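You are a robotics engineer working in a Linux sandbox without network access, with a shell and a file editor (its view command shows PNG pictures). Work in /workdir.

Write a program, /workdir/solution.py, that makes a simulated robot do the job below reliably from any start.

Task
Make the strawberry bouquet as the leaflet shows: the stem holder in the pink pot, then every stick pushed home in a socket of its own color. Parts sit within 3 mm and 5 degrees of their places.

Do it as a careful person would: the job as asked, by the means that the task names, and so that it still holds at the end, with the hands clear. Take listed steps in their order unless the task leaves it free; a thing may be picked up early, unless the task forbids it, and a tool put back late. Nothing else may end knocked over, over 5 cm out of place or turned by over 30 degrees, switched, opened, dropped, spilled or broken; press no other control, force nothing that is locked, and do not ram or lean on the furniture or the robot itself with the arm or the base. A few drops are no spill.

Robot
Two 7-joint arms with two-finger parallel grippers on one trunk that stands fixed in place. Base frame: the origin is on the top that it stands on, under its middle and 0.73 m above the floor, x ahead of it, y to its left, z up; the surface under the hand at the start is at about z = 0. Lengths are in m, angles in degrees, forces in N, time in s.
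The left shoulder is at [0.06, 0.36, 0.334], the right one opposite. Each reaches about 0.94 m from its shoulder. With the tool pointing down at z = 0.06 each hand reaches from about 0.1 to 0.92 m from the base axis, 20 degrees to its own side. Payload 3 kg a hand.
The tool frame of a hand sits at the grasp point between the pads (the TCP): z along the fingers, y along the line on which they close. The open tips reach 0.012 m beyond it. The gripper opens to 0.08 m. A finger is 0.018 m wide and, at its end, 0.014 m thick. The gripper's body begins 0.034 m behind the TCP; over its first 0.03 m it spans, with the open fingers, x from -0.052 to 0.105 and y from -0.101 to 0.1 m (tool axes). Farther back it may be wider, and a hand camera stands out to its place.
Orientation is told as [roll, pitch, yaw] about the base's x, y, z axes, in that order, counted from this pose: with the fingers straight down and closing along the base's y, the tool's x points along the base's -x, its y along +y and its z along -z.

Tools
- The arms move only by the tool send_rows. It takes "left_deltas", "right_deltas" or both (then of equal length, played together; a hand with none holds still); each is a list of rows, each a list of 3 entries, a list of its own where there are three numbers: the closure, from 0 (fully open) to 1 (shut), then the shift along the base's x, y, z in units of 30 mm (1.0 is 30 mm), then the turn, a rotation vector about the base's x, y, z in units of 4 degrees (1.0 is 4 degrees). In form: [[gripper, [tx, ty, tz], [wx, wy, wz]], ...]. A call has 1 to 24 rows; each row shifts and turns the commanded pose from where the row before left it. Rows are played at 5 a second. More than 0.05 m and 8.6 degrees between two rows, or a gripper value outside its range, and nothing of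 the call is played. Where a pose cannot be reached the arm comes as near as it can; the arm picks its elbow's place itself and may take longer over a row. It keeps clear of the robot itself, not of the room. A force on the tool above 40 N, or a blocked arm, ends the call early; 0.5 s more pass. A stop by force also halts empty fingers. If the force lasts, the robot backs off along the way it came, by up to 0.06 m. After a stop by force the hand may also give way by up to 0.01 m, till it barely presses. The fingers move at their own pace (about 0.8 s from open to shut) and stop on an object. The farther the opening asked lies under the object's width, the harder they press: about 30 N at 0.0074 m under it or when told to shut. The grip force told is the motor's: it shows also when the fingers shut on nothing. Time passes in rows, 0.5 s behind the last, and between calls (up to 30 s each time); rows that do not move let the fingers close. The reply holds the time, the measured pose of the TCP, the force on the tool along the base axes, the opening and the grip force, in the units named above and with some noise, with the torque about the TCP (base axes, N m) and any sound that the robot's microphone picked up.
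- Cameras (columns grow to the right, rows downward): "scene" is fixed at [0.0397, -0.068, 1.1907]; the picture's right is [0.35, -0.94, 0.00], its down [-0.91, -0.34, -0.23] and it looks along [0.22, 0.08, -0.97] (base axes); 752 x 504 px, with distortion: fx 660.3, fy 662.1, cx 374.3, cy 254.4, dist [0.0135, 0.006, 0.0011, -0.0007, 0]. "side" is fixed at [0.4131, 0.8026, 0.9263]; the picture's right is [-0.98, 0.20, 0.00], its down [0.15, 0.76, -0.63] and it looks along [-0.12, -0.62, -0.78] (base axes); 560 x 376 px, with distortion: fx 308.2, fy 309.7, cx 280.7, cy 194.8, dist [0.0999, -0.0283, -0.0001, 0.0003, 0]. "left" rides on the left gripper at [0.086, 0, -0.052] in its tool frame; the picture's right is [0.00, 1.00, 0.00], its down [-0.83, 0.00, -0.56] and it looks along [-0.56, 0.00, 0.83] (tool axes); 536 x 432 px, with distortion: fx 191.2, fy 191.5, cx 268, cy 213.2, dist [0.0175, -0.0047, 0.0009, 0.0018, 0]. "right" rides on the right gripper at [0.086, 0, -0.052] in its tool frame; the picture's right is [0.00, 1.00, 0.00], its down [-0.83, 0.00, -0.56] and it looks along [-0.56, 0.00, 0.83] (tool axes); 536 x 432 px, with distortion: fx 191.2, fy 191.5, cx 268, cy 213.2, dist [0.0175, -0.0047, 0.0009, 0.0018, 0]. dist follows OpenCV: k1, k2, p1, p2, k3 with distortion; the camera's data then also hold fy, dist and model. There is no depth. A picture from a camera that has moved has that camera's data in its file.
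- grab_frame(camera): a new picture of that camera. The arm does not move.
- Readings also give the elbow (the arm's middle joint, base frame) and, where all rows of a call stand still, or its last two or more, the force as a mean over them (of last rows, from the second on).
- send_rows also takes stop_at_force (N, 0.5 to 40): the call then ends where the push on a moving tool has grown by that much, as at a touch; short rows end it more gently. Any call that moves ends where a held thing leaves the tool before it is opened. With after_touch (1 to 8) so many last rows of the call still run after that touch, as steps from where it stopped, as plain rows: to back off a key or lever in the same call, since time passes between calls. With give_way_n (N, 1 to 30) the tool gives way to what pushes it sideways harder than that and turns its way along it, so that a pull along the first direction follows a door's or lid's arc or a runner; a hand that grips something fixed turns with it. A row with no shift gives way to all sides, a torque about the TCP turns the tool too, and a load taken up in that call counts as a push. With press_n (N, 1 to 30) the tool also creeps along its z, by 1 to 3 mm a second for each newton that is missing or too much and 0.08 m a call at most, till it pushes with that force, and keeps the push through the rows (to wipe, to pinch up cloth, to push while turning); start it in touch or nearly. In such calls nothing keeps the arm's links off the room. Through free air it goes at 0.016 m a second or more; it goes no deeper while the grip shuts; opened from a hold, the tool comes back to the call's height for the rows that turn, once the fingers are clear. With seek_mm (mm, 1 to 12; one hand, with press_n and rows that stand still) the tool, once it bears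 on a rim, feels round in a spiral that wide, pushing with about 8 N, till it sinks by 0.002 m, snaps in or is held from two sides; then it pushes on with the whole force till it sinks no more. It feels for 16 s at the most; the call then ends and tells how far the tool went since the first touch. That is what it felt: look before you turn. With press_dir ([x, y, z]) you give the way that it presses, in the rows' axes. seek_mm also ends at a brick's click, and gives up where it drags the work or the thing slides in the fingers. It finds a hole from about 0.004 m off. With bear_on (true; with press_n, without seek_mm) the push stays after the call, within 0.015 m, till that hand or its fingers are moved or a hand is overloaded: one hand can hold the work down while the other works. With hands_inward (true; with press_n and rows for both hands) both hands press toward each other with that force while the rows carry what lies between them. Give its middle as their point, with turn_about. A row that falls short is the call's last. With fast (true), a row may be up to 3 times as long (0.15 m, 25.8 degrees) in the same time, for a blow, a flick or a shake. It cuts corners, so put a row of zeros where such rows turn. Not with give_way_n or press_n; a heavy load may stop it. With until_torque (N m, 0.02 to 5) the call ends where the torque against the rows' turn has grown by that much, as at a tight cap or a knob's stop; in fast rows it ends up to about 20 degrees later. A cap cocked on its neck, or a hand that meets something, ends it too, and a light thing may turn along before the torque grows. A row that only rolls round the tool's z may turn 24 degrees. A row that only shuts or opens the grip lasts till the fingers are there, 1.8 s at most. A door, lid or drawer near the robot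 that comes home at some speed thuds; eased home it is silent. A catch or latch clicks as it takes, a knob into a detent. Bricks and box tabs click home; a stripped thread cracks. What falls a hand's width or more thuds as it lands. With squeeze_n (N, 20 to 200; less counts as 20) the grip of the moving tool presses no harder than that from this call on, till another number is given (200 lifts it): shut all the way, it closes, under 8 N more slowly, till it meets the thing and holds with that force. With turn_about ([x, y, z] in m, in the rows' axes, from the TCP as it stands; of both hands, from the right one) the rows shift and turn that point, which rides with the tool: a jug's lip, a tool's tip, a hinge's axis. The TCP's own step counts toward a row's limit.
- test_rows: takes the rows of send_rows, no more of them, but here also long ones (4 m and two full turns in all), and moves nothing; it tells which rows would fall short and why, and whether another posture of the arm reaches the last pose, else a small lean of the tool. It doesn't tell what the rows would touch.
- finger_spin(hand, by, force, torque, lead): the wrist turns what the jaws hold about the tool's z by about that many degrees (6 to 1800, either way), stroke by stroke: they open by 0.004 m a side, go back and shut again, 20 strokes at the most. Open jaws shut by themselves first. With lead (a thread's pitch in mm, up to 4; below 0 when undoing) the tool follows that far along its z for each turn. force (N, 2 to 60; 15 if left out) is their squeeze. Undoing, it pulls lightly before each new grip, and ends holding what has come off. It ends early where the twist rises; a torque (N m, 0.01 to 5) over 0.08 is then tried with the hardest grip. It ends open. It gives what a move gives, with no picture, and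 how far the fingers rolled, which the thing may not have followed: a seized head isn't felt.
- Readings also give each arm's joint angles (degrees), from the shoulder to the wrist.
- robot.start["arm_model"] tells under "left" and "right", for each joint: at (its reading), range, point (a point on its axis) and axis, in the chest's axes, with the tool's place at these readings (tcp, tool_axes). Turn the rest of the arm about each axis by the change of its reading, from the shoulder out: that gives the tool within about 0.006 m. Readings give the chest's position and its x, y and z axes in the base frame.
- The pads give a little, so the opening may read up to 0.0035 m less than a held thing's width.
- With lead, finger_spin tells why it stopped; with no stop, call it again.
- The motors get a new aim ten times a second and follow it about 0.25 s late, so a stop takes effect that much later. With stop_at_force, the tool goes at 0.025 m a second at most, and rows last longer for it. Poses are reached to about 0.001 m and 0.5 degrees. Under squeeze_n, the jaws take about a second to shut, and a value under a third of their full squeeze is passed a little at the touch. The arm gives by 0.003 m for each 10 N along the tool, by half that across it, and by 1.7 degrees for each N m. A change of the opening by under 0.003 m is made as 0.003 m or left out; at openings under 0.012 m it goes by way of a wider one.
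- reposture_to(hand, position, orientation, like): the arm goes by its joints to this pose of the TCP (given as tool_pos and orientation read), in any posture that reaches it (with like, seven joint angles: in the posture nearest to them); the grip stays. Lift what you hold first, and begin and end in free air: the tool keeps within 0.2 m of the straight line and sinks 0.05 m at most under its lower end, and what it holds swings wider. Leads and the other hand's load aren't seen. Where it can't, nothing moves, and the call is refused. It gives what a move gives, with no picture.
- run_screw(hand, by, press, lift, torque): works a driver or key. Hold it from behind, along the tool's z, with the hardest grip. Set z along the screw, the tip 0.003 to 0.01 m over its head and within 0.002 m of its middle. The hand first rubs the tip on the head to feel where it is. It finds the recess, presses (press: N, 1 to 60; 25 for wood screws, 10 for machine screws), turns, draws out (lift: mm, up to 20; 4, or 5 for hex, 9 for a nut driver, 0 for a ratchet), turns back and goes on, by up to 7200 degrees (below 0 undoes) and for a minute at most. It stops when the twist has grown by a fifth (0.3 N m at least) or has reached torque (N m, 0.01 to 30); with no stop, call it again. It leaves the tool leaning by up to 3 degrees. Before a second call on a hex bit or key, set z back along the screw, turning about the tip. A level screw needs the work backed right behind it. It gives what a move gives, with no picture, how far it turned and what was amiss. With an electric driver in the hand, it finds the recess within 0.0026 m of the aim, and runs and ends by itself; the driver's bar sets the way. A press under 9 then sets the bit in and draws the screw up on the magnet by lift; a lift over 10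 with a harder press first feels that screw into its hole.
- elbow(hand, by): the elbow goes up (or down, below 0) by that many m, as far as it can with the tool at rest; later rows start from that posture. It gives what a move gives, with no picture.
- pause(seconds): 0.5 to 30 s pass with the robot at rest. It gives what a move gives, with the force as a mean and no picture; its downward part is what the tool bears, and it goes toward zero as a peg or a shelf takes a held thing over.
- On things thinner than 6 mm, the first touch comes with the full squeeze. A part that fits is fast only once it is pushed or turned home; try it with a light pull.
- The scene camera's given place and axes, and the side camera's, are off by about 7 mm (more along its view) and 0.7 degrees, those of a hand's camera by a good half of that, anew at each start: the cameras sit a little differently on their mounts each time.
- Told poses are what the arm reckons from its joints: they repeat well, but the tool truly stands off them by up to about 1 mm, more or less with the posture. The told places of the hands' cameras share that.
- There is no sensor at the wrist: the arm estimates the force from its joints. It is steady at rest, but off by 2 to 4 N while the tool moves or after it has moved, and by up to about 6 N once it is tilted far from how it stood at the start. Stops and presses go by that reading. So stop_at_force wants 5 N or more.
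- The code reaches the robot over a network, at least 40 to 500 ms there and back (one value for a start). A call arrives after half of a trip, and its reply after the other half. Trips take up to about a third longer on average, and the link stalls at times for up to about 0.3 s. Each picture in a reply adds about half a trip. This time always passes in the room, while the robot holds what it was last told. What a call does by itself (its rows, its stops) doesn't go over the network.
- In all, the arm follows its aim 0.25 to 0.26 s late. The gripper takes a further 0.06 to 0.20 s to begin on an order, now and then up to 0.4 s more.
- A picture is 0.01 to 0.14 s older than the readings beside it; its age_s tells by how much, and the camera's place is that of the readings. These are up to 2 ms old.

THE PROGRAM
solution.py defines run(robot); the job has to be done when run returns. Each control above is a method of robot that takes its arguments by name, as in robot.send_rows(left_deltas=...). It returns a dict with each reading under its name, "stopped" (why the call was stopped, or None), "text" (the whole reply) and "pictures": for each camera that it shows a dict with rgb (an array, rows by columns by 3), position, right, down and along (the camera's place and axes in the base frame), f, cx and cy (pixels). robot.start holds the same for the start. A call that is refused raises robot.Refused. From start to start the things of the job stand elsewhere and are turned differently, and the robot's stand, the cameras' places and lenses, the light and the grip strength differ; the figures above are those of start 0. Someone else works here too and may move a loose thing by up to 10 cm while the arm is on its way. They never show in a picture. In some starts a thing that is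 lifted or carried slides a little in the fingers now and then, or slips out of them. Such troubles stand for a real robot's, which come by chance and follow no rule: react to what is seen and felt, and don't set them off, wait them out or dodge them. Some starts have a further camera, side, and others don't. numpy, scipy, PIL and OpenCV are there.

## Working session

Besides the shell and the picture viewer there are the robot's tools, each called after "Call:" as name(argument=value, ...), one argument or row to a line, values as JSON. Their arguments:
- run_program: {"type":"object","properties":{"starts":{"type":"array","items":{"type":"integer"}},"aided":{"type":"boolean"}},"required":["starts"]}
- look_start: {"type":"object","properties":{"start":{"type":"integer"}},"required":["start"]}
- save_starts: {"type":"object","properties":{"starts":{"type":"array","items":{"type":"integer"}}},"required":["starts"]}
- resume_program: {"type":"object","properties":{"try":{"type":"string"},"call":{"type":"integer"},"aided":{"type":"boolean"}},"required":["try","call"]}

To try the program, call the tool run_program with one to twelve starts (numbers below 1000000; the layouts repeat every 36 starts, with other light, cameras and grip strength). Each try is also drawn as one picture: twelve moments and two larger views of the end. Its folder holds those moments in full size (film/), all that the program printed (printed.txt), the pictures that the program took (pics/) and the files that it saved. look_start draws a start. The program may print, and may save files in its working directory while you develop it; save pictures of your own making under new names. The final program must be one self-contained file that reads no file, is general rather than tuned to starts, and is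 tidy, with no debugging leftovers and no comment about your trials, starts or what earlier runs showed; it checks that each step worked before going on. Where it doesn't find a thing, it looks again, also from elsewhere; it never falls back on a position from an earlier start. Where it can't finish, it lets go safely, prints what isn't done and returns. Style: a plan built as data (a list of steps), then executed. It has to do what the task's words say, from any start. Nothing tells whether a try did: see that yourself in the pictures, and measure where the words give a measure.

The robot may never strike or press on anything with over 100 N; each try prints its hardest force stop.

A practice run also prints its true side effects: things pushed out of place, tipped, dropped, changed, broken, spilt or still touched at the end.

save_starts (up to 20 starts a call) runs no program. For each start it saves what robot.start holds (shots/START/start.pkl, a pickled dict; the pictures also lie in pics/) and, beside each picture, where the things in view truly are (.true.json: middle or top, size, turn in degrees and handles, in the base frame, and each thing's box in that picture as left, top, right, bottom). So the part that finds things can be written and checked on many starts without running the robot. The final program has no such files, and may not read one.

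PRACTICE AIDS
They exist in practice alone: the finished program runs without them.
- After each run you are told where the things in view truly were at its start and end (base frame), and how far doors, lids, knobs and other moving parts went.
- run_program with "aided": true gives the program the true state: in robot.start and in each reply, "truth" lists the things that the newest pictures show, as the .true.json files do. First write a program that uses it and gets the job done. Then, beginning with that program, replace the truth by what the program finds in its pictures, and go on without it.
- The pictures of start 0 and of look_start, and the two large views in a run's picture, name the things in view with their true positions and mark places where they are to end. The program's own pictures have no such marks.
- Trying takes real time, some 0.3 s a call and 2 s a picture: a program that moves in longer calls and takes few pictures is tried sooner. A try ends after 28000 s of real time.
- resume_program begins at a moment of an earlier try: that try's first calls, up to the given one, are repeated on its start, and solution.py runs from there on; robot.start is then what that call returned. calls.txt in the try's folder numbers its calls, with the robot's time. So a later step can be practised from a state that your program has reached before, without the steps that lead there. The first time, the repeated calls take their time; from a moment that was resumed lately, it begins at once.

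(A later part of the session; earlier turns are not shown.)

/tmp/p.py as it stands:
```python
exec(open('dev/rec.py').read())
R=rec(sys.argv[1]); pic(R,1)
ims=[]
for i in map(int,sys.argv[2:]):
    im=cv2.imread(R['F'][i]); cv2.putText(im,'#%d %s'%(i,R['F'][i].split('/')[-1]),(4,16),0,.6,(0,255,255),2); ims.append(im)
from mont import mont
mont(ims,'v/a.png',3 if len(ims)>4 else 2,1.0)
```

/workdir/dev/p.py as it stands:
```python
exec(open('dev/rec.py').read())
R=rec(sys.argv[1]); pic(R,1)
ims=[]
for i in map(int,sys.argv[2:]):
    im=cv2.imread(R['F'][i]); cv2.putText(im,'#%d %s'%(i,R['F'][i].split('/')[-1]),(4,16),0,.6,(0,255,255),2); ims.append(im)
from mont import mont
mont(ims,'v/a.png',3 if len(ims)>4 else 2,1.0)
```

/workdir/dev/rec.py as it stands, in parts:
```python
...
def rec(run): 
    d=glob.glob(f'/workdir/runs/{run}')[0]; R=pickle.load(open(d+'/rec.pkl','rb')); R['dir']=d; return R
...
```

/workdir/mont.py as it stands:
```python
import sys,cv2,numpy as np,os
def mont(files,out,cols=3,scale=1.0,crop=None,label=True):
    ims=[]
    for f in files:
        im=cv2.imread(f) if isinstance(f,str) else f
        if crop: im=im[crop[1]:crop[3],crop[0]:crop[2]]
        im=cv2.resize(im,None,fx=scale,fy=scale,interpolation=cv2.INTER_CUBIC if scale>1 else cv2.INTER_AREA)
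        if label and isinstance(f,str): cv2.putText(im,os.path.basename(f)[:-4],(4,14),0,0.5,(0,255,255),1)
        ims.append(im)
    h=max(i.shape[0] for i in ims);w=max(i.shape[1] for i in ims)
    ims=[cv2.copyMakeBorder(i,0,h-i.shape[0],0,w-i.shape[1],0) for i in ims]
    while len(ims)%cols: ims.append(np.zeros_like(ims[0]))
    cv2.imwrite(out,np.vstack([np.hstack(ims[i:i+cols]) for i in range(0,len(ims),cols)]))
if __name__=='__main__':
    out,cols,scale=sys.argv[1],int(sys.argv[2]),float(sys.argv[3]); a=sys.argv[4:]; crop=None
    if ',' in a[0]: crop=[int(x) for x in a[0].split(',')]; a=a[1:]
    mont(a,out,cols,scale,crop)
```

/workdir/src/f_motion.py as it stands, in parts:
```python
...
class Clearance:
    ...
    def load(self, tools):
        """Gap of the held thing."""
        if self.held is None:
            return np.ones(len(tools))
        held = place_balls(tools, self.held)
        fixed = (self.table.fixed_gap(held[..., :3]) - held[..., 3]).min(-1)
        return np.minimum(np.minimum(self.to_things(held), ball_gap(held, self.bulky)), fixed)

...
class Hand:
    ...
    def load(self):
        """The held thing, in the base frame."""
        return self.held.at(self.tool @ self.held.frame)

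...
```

```bash
cd /workdir; tail -30 runs/036_start193/printed.txt | cut -c1-300; python3 - <<'E'
import pickle,numpy as np,json,glob
R=pickle.load(open('runs/036_start193/rec.pkl','rb'))
e=[e for e in R['events'] if e['what']=='survey'][0]
for k,f,r,s in e['sticks']:
    if k==3: print(k,f[:3,3].round(3),f[:3,2].round(2),r,s)
for f in sorted(glob.glob('shots/13/pics/*.true.json')):
    d=json.load(open(f)); d=d if isinstance(d,list) else d.get('things',d)
    print(f,[(np.round(x['centre'],3).tolist()) for x in d if 'pink straw' in x['name'] or 'rack' in x['name']])
E
python3 dev/p.py 036_start193 2 3 4 5 77 82
```

```text
fingers.
Another way is needed: the stick has turned in the fingers.
Another way is needed: the stick has slid in the fingers.
Another way is needed: the stick has slid in the fingers.
Another way is needed: the stick has slid in the fingers.
Another way is needed: the stick has slid in the fingers.
t 2909 cpu 269 calls 1578 pics 425 mem 267
3 [0.27  0.27  0.092] [-0.02 -0.01  1.  ] True None
3 [0.269 0.33  0.092] [-0.   -0.01  1.  ] True None
3 [0.27  0.212 0.092] [-0.03  0.03  1.  ] True None
3 [0.331 0.21  0.092] [-0.01 -0.02  1.  ] True None
3 [0.371 0.107 0.017] [ 0.58  0.79 -0.19] False None
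3 [0.493 0.388 0.017] [ 0.97 -0.01 -0.24] False None
3 [0.195 0.119 0.017] [-0.92  0.3  -0.25] False None
3 [0.352 0.268 0.092] [-0.06  0.34  0.94] False None
shots/13/pics/000_left.true.json [[0.27, 0.329, 0.063], [0.27, 0.269, 0.063], [0.27, 0.21, 0.063], [0.22, 0.11, 0.023], [0.465, 0.386, 0.023], [0.351, 0.267, 0.064], [0.331, 0.209, 0.063], [0.354, 0.084, 0.021]]
shots/13/pics/000_right.true.json [[0.27, 0.329, 0.063], [0.27, 0.269, 0.063], [0.27, 0.21, 0.063], [0.22, 0.11, 0.023], [0.465, 0.386, 0.023], [0.351, 0.267, 0.064], [0.331, 0.209, 0.063], [0.354, 0.084, 0.021]]
shots/13/pics/000_scene.true.json [[0.27, 0.329, 0.063], [0.27, 0.269, 0.063], [0.27, 0.21, 0.063], [0.22, 0.11, 0.023], [0.465, 0.386, 0.023], [0.351, 0.267, 0.064], [0.331, 0.209, 0.063], [0.354, 0.084, 0.021]]
shots/13/pics/000_side.true.json [[0.27, 0.329, 0.063], [0.27, 0.269, 0.063], [0.27, 0.21, 0.063], [0.22, 0.11, 0.023], [0.465, 0.386, 0.023], [0.351, 0.267, 0.064], [0.331, 0.209, 0.063], [0.354, 0.084, 0.021]]
```

View /workdir/v/a.png

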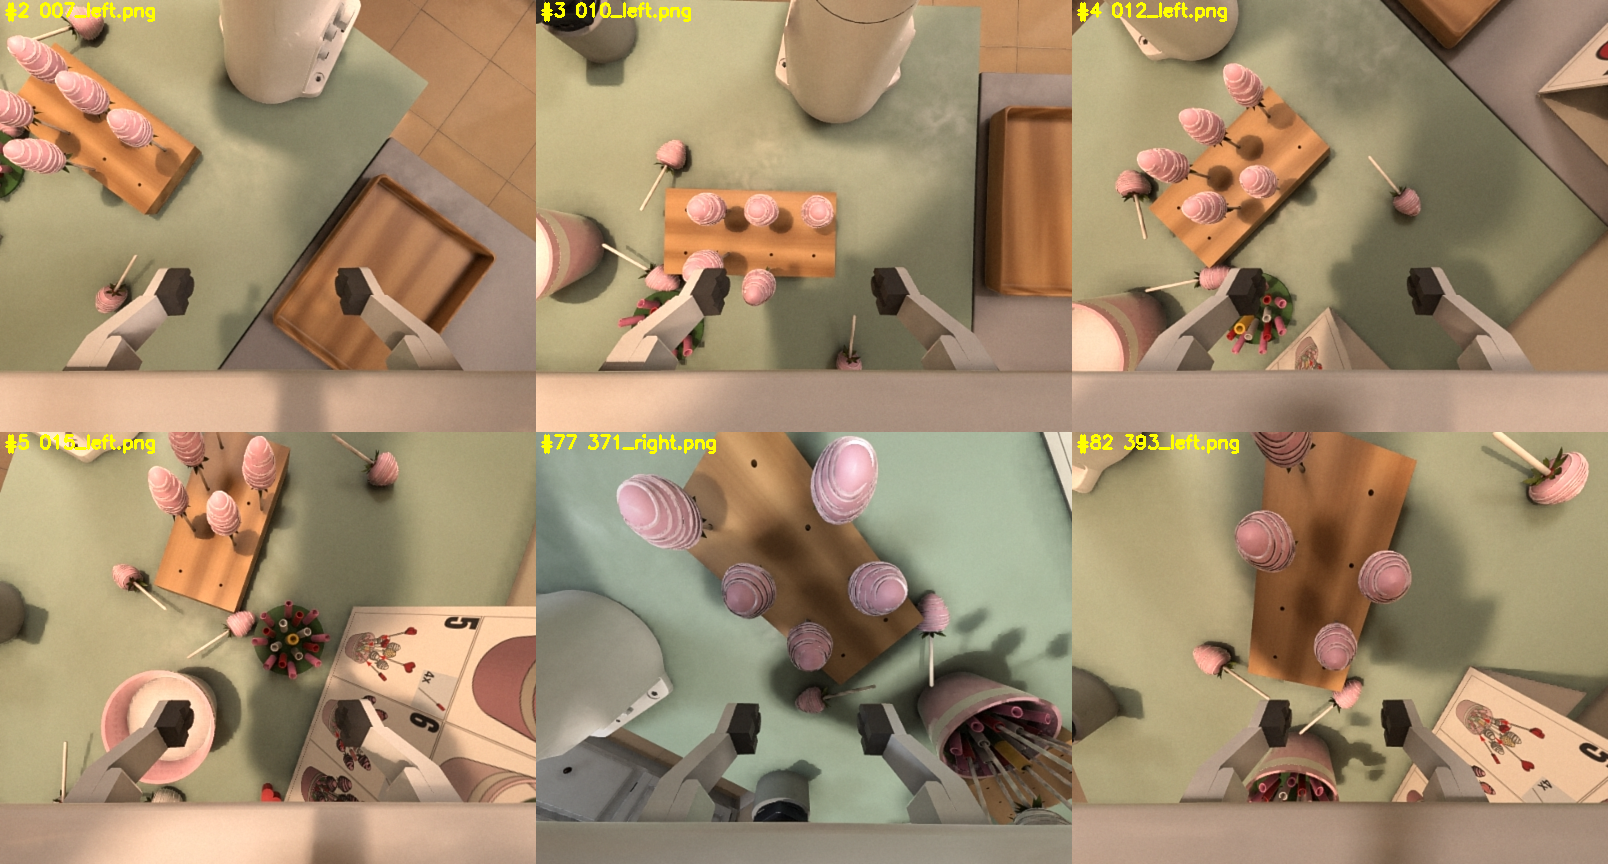

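```bash
cd /workdir; cat /tmp/seq_all.txt | cut -c1-170; cat dev/env.py | head -40; ls -d runs/*_start{13,49,85,121,157,193} 2>/dev/null; grep -c "caught" runs/0[23]*/log.txt | grep -v ':0'; python3 - <<'E'
import json,glob,numpy as np
for k in range(36):
    seen={}
    for f in sorted(glob.glob(f'shots/{k}/pics/*.true.json')):
        d=json.load(open(f)); d=d if isinstance(d,list) else d.get('things',d)
        for x in d: seen[(x['name'],tuple(np.round(x['centre'],3)))]=x
    odd=[(n[:12],c,x.get('tilt')) for (n,c),x in seen.items() if ('skewer' in n or 'pick' in n) and 0.5<x.get('tilt',0)<70 and x.get('tilt',0)>3.5]
    if odd: print(k,[(a,[float(v) for v in b],t) for a,b,t in odd])
E
```

```text
0 61s shift [0. 0.] handovers 5 lays 0 drags 0 noroute 0 nofollow 0 worst [5.4, 6.8, 9.8] []
import os,sys,time,pickle,glob; sys.path.insert(0,'/workdir')
from lib0 import truth
from mont import mont
for _f in sorted(glob.glob('/workdir/src/*.py')): exec(compile(open(_f).read(),_f,'exec'))
np.set_printoptions(precision=3,suppress=True,linewidth=170)
_tb=StickSearch.take_best
def _take_best(s,guesses,needed,*a):
    hv=s.head_votes; n=len(s.table.sticks); last={}
    def rec_(g): v=hv(g); last.update(zip(g,v)); return v
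    s.head_votes=rec_; _tb(s,guesses,needed,*a); del s.head_votes
    for x in s.table.sticks[n:]: x.score=last[x]*(1 if x.standing else np.sqrt(support(x,nearest_views(s.views,x.position)).prod()))
    s.table.rest=getattr(s.table,'rest',[])+[(needed,max([v for x,v in last.items() if x not in s.table.sticks and x.standing and all(norm(x.position-f.position)>.018 for f in s.table.sticks)],default=0))]
StickSearch.take_best=_take_best
def survey_views(k):
    st,out=pickle.load(open(f'/workdir/data/{k}.pkl','rb'))
    cams={h:Camera() for h in('left','right','scene','side')}; V=[]
    arms={h:Arm(h,st) for h in HANDS}
    E={h:(camera_frame(st['pictures'][h])-pose(st[h+'_tool_pos'],Rotation.from_euler('xyz',st[h+'_orientation'],degrees=True).as_matrix()@TOOL_DOWN)@CAMERA_MOUNT)[:3,3] for h in HANDS}
    for h,p,r in out:
        v=View(p,cams[h]); v.rgb=cv2.undistort(p['rgb'],v.lens,p['dist']); v.name=h
        if h in HANDS: v.told=shifted(v.told,-E[h])
        if h in HANDS:
            v.hide_gripper(v.told@invert(CAMERA_MOUNT),r[h+'_opening'])
            for a in arms.values():
                b=a.balls(np.array(r[a.name+'_joint angles'])*DEG*a.sense,.08)
                v.paint_balls(v.open,b if a.name!=h else b[:17])
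            v.paint_balls(v.open,POLE)
        V.append(v)
    return st,[v for v in V if v.name in HANDS],cams,[v for v in V if v.name not in HANDS]
def draw(v,things,scale=2,reach=2,gain=1.3):
    im=cv2.resize(np.clip(v.rgb[...,::-1]*gain*(.6+.4*v.open[...,None]),0,255).astype('u1'),None,fx=scale,fy=scale,interpolation=cv2.INTER_CUBIC)
    for t in things:
        S=sight(v,t,reach);P,N,o,tr=[np.concatenate([getattr(x,a) for x in S]) for a in('points','normals','offsets','trust')]; px=v.project(place(t.frame,P))[0]
        for p,n,oo,x in zip(px,N,o,tr):
            q=np.clip((p+.5)*scale-.5,-999,9999).round().astype(int)
            cv2.circle(im,(int(q[0]),int(q[1])),1 if scale>1.5 else 0,(0,255,0) if x>.5 and abs(oo)<1 else (0,255,255) if x>.5 else (255,60,0),-1)
    return im
def load_table(k):
    d=pickle.load(open(f'/workdir/data/T{k}.pkl','rb')); T=Table(*d['walls'])
    T.pot=make_pot(d['pot']);T.holder=make_holder(d['holder']);T.leaflet=make_leaflet(d['leaflet'])
runs/011_start13
runs/036_start193
runs/036_start193/log.txt:13
runs/036_start202/log.txt:1
```

```bash
cd /workdir; ls runs/011_start13; head -c 1500 runs/011_start13/printed.txt; grep -n "class Stick" -A45 src/c_things.py; grep -n "RACK\|rack" src/c_things.py src/e_find.py src/h_plan.py | cut -c1-190
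```

```text
calls.txt
film
film.png
pics
printed.txt
solution.py
14
112:class Stick(Thing):
113-    """Its frame sits in the head, with z from the tip to the head and y square to a heart's faces."""
114-
115-    def __init__(self, kind, frame, racked=False, socket=None):
116-        self.kind, self.racked, self.socket = kind, racked, socket
117-        self.head = HEART_FILLING if kind.flat else BERRY_FILLING
118-        self.stem = balls(np.outer(span(-18 * MM, -kind.length, 5 * MM), EZ), SHAFT_RADIUS + 0.5 * MM)
119-        roll = 20 if kind.flat else 0.01
120-        super().__init__(frame, leeway(0.7, [2, 2, roll]) if self.standing else leeway(6, [8, 8, roll]),
121-                         (Solid(HEART if kind.flat else BERRY, kind.colour),), np.vstack([self.head, self.stem]))
122-        self.core = 0.7 * self.solids[0].points[np.linspace(0, len(self.solids[0].points) - 1, 20).astype(int)]
123-        self.shaft = ((20 if kind.flat else 25) * MM, kind.length - (SOCKET_DEPTH if self.standing else 0))
124-        if self.standing:
125-            self.hinge = pose(-EZ * kind.length)
126-
127-    @property
128-    def standing(self):
129-        return self.racked or self.socket is not None
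130-
131-    @property
132-    def tip(self):
133-        return self.position - self.axis * self.kind.length
134-
135-
136-def make_holder(frame):
137-    solids = [Solid(rings([(HOLDER_RADIUS, 0), (HOLDER_RADIUS, HOLDER_TOP)], 48), "leaf")]
138-    filling = [ring_of_balls(radius * MM, 3.5 * MM, 6 * MM) for radius in (50, 38, 24, 10)]
139-    for kind, mouth in SOCKETS:
140-        length = (kind.height - HOLDER_TOP) / np.cos(kind.lean)
141-        solids.append(Solid(place(mouth, rings([(kind.tube, 0), (kind.tube, -length)], 16)), kind.socket_colour))
142-        filling.append(place_balls(mouth, balls(np.outer(span(-3 * MM, -length, 6 * MM), EZ), kind.tube + 0.3 * MM)))
143-    return Thing(frame, SLIDING, tuple(solids), np.vstack(filling))
144-
145-
146-def home_in(holder, socket, sag=0.0):
147-    """The frame of a stick that is pushed home in the socket, and leans outward by so much more than the socket."""
148-    kind, mouth = SOCKETS[socket]
149-    return holder.frame @ mouth @ pose(-EZ * SOCKET_DEPTH, spin(0, -sag * (kind.lean > 0))) @ pose(EZ * kind.length)
150-
151-
152-def make_pot(frame):
153-    radius, height = POT_RIM
154-    filling = [ring_of_balls(radius - 4 * MM, height - 4 * MM, 5 * MM)]
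155-    filling += [ring_of_balls(radius * wide - 12 * MM, height * high, 12 * MM)
156-                for wide, high in ((0.96, 0.7), (0.91, 0.45), (0.86, 0.18))]
157-    return Thing(frame, SLIDING, (Solid(rings([POT_RIM], 60), "pink"),), np.vstack(filling))
src/c_things.py:63:RACK_HEIGHT = 30 * MM
src/c_things.py:64:RACK_HOLES = ((2, 4), (3, 3))
src/c_things.py:65:RACK_PITCH, RACK_FLOOR = 60 * MM, 6 * MM
src/c_things.py:115:    def __init__(self, kind, frame, racked=False, socket=None):
src/c_things.py:116:        self.kind, self.racked, self.socket = kind, racked, socket
src/c_things.py:129:        return self.racked or self.socket is not None
src/c_things.py:161:    """A wooden rack or tray."""
src/c_things.py:164:    outline = np.vstack([grid(span(edge - x, x - edge, edge * 1.5), [edge - y, y - edge], [RACK_HEIGHT - edge]),
src/c_things.py:165:                         grid([edge - x, x - edge], span(edge - y, y - edge, edge * 1.5), [RACK_HEIGHT - edge])])
src/c_things.py:166:    inside = grid(span(bulk - x, x - bulk, bulk * 1.2), span(bulk - y, y - bulk, bulk * 1.2), [RACK_HEIGHT - bulk])
src/c_things.py:167:    return Thing(frame, SLIDING, (Solid(grid([-x, x], [-y, y], [0, RACK_HEIGHT]), "wood"),),
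src/e_find.py:52:        self.racks, self.sticks = [], []
src/e_find.py:65:        every = [self.pot, self.holder, self.leaflet, *self.racks, *self.sticks, *self.next_door]
src/e_find.py:120:    """The leaflet, the pot and the racks."""
src/e_find.py:139:    wood = layer(views, RACK_HEIGHT, ["wood"])[..., 0]
src/e_find.py:140:    for holes in RACK_HOLES:
src/e_find.py:142:            beyond = np.maximum(np.abs(x) - holes[0] * RACK_PITCH / 2, np.abs(y) - holes[1] * RACK_PITCH / 2)
src/e_find.py:146:            raise Setback("a rack is not in sight")
src/e_find.py:147:        table.racks.append(make_block(frame, np.array(holes) * RACK_PITCH))
src/e_find.py:187:        self.masks = masks_without(views, table.things(table.pot, *table.racks))
src/e_find.py:212:            turned = [Stick(stick.kind, stick.frame @ pose(axes=spin(2, roll)), stick.racked, stick.socket)
src/e_find.py:221:        for rack, holes in zip(self.table.racks, RACK_HOLES):
src/e_find.py:222:            feet = grid(*[(np.arange(count) - (count - 1) / 2) * RACK_PITCH for count in holes], [RACK_FLOOR])
src/e_find.py:223:            guesses += [Stick(kind, rack.frame @ pose(foot + EZ * kind.length), racked=True)
src/e_find.py:266:        self.take_best(standing, 0.15, lambda stick: not stick.racked and self.table.planted(stick.kind) < earlier.planted(stick.kind))
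src/e_find.py:276:    things = [table.pot, table.leaflet] + table.racks
```

```bash
cd /workdir; sed -n 175,288p src/e_find.py; sed -n 158,186p src/c_things.py; python3 - <<'E'
import pickle,numpy as np
for k in range(36):
    try: d=pickle.load(open(f'data/T{k}.pkl','rb'))
    except Exception as e: print(k,'none'); continue
    out=[]
    for s in d['sticks']:
        f=s[1]
        if not s[2] and f[2,3]>0.04: out.append((s[0],f[:3,3].round(3).tolist(),f[:3,2].round(2).tolist()))
    if out: print(k,out)
E
```

```text
    if bare and votes(table.holder.frame) < 0.55:
        table.holder = make_holder(max((tilted(plate_at(height)) for height in span(0.015, POT_RIM[1], 0.021)), key=votes))
        table.holder.leeway = leeway(4, 4)
    if votes(table.holder.frame) < (0.35 if bare else 0.07):  # planted sticks hide much of it
        raise Setback("the stem holder is not in sight")


class StickSearch:
    """Finds the sticks one by one, the surest first; what is explained no longer counts as evidence."""

    def __init__(self, table, views, in_hand):
        self.table, self.views, self.in_hand = table, views, in_hand
        self.masks = masks_without(views, table.things(table.pot, *table.racks))
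        self.explain(table.pot.position + rings([POT_RIM, (0.05, 0)]))

    def explain(self, points):
        for view, mask in zip(self.views, self.masks):
            view.paint(mask, points, 1)

    def missing(self, kind):
        return kind.count - sum(thing.kind is kind for thing in self.table.sticks + self.in_hand)

    def head_votes(self, sticks):
        """How much of each stick's head shows in its colour."""
        spots = np.array([place(stick.frame, stick.core) for stick in sticks])
        votes = fuse(self.views, spots, View.colours, self.masks)
        return votes[np.arange(len(sticks)), :, [SHADE[stick.kind.colour] for stick in sticks]].mean(1)

    def shaft_votes(self, kind, head, axes):
        """How much a shaft shows behind the head, for each direction."""
        spots = head - axes[:, None] * span(28 * MM, kind.length - 4 * MM, 8 * MM)[:, None]
        votes = fuse(nearest_views(self.views, head), spots, View.lines)
        return np.sort(votes, 1)[:, :int(0.85 * votes.shape[1])].mean(1)

    def settle(self, stick):
        """The guess, turned and fitted to the pictures."""
        if stick.kind.flat:
            turned = [Stick(stick.kind, stick.frame @ pose(axes=spin(2, roll)), stick.racked, stick.socket)
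                      for roll in np.arange(0, 180, 10) * DEG]
            stick = turned[np.argmax(self.head_votes(turned))]
        fit([stick], nearest_views(self.views, stick.position), (4, 2.5, 1.5))
        return stick

    def standing_guesses(self):
        guesses = [Stick(kind, self.table.home(socket), socket=socket)
                   for socket, (kind, _) in enumerate(SOCKETS) if self.table.seated]
        for rack, holes in zip(self.table.racks, RACK_HOLES):
            feet = grid(*[(np.arange(count) - (count - 1) / 2) * RACK_PITCH for count in holes], [RACK_FLOOR])
            guesses += [Stick(kind, rack.frame @ pose(foot + EZ * kind.length), racked=True)
                        for foot in feet for kind in KINDS]
        return [self.settle(stick) for stick, vote in zip(guesses, self.head_votes(guesses)) if vote > 0.12]

    def loose_guesses(self, right, left):
        table, count = self.table, 6000
        plan = FLOOR_PLAN[FLOOR_PLAN[:, 0, 0] < table.front][:, (FLOOR_PLAN[0, :, 1] > right) & (FLOOR_PLAN[0, :, 1] < left)]
        heights = np.arange(6, 120, 8) * MM
        axes = heading(np.arange(count) * np.pi * (3 - 5 ** 0.5), np.arcsin(np.linspace(-0.65, 1, count)))
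        x, y = np.meshgrid(*[np.arange(-8, 9) * CELL] * 2)
        kinds = [kind for kind in KINDS if self.missing(kind)]
        maps = [layer(self.views, height, [kind.colour for kind in kinds], self.masks, plan) for height in heights if kinds]
        for index, kind in enumerate(kinds):
            scores = np.array([contrast(one[..., index], band(x, y, 0, 14 * MM), band(x, y, 0.022, 0.032))
                               + cv2.blur(one[..., index], (5, 5)) for one in maps]) / 2
            peaks = np.argwhere((scores == ndimage.maximum_filter(scores, (5, 7, 7))) & (scores > 0.15))
            for level, row, column in sorted(peaks, key=lambda peak: -scores[tuple(peak)])[:self.missing(kind) + 4]:
                head = plan[row, column] + EZ * heights[level]
                possible = axes[head[2] - axes[:, 2] * kind.length > -6 * MM]
                votes, tried = self.shaft_votes(kind, head, possible), np.zeros((1, 3))
                for apart in np.array([0, 12, 12, 35, 35, 60, 60]) * DEG:  # clutter gets many votes, so look far and wide
                    left = votes * ((possible @ tried.T).max(1) < np.cos(apart))
                    if left.max() > 0.6 * votes.max():
                        tried = np.vstack([tried, possible[np.argmax(left)]])
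                        yield self.settle(Stick(kind, pose(head, axes_from(tried[-1]))))

    def take_best(self, guesses, needed, wanted=lambda stick: True):
        """Takes over the guesses that the pictures bear out well enough."""
        sharp = {stick: 1 if stick.standing else np.sqrt(support(stick, nearest_views(self.views, stick.position)).prod())
                 for stick in guesses}
        while guesses := [stick for stick in guesses if self.missing(stick.kind) and wanted(stick)
                          and all(norm(stick.position - found.position) > 0.018 for found in self.table.sticks)]:
            scores = self.head_votes(guesses) * [sharp[stick] for stick in guesses]
            if scores.max() < needed:
                return
            best = guesses[np.argmax(scores)]
            self.table.sticks.append(best)
            self.explain(place(best.frame, best.solids[0].points))

    def run(self, earlier):
        """It takes less to believe in as many planted sticks as the earlier table had."""
        standing = self.standing_guesses()
        self.take_best(standing, 0.45)
        self.take_best(standing, 0.15, lambda stick: not stick.racked and self.table.planted(stick.kind) < earlier.planted(stick.kind))
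        self.take_best(list(self.loose_guesses(self.table.right, self.table.left + 0.15)), 0.12)
        self.take_best(list(self.loose_guesses(self.table.left + 0.1, np.inf)), 0.2)


def read_table(views, in_hand, earlier):
    """A model of the table from the pictures of a survey; the cameras are trued up on the way."""
    table = Table(*green_extent(views))
    cameras = list({view.camera: None for view in views})
    find_furniture(table, views)
    things = [table.pot, table.leaflet] + table.racks
    fit(things, views, (7, 5, 3, 2), things + cameras)
    if all(thing.kind for thing in in_hand):
        find_holder(table, views, bare=not any(map(earlier.planted, KINDS)))
        fit([table.holder], views, (3, 2, 1.5))
    StickSearch(table, views, in_hand).run(earlier)
    if sum(map(table.planted, KINDS)) < sum(map(earlier.planted, KINDS)) / 2 - 1:
        raise Setback("the bouquet cannot be made out")
    found = table.things(*table.next_door)
    fit(found, views, (2, 1.5), found + cameras + [view.wobble for view in views])
    return table




def make_block(frame, size):
    """A wooden rack or tray."""
    x, y = np.array(size) / 2
    edge, bulk = 4 * MM, 12 * MM
    outline = np.vstack([grid(span(edge - x, x - edge, edge * 1.5), [edge - y, y - edge], [RACK_HEIGHT - edge]),
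                         grid([edge - x, x - edge], span(edge - y, y - edge, edge * 1.5), [RACK_HEIGHT - edge])])
    inside = grid(span(bulk - x, x - bulk, bulk * 1.2), span(bulk - y, y - bulk, bulk * 1.2), [RACK_HEIGHT - bulk])
    return Thing(frame, SLIDING, (Solid(grid([-x, x], [-y, y], [0, RACK_HEIGHT]), "wood"),),
                 np.vstack([balls(outline, edge + MM), balls(inside, bulk + MM)]))


def make_leaflet(frame):
    """Its frame sits in the middle of its foot, with x toward its back."""
    y, rise = LEAFLET_WIDTH / 2, LEAFLET_TOP - LEAFLET_FOOT
    behind = unit(np.cross(EY, rise))

    def sheet(shares, widths, size):
        share, width = grid(shares, widths).T
        return balls(LEAFLET_FOOT + np.outer(share, rise) + np.outer(width, EY) + behind * size * 0.8, size)

    filling = [sheet(span(0.06, 0.94, 0.07), span(0.02 - y, y - 0.02, 0.02), 0.02),
               sheet([0, 1], span(-y, y, 0.01), 0.007), sheet(span(0, 1, 0.035), [-y, y], 0.007),
               balls(grid([LEAFLET_TOP[0]], span(0.03 - y, y - 0.03, 0.04), span(0.03, 0.18, 0.04)), 0.03)]
    corners = np.array([end + side * y * EY for end in (LEAFLET_FOOT, LEAFLET_TOP) for side in (-1, 1)])
    return Thing(frame, SLIDING, (Solid(corners, "white"),), np.vstack(filling))


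0 [(3, [0.356, 0.215, 0.046], [-0.36, 0.86, -0.37])]
2 [(3, [0.269, 0.078, 0.046], [0.89, 0.25, -0.38])]
4 [(1, [0.277, -0.254, 0.047], [0.61, 0.71, -0.36])]
5 [(1, [0.3, -0.308, 0.046], [0.9, -0.43, 0.04])]
11 [(3, [0.258, 0.244, 0.046], [0.99, 0.06, -0.15])]
12 [(1, [0.299, -0.243, 0.046], [0.88, 0.41, -0.25])]
13 [(3, [0.352, 0.268, 0.093], [-0.0, -0.01, 1.0])]
16 [(3, [0.304, 0.138, 0.047], [0.48, 0.86, -0.18])]
18 [(3, [0.315, 0.307, 0.047], [-0.19, -0.97, -0.18]), (0, [0.296, -0.262, 0.047], [0.67, 0.69, -0.27])]
19 [(3, [0.24, 0.269, 0.046], [0.68, 0.69, -0.25])]
23 [(3, [0.27, 0.067, 0.047], [0.86, 0.45, -0.24]), (3, [0.334, 0.062, 0.046], [0.55, 0.8, -0.25])]
24 [(3, [0.31, 0.277, 0.046], [-0.94, -0.21, -0.25])]
26 [(3, [0.298, 0.299, 0.047], [0.23, -0.94, -0.24])]
28 [(3, [0.304, 0.127, 0.047], [0.1, 0.91, -0.41])]
29 [(3, [0.332, 0.305, 0.046], [0.4, 0.84, -0.37])]
30 [(3, [0.253, 0.256, 0.046], [0.8, -0.57, -0.18]), (1, [0.287, -0.269, 0.046], [0.66, 0.73, -0.18])]
33 [(3, [0.269, 0.171, 0.047], [0.98, -0.09, 0.16])]
35 [(3, [0.297, 0.136, 0.047], [0.79, 0.53, 0.3])]
```

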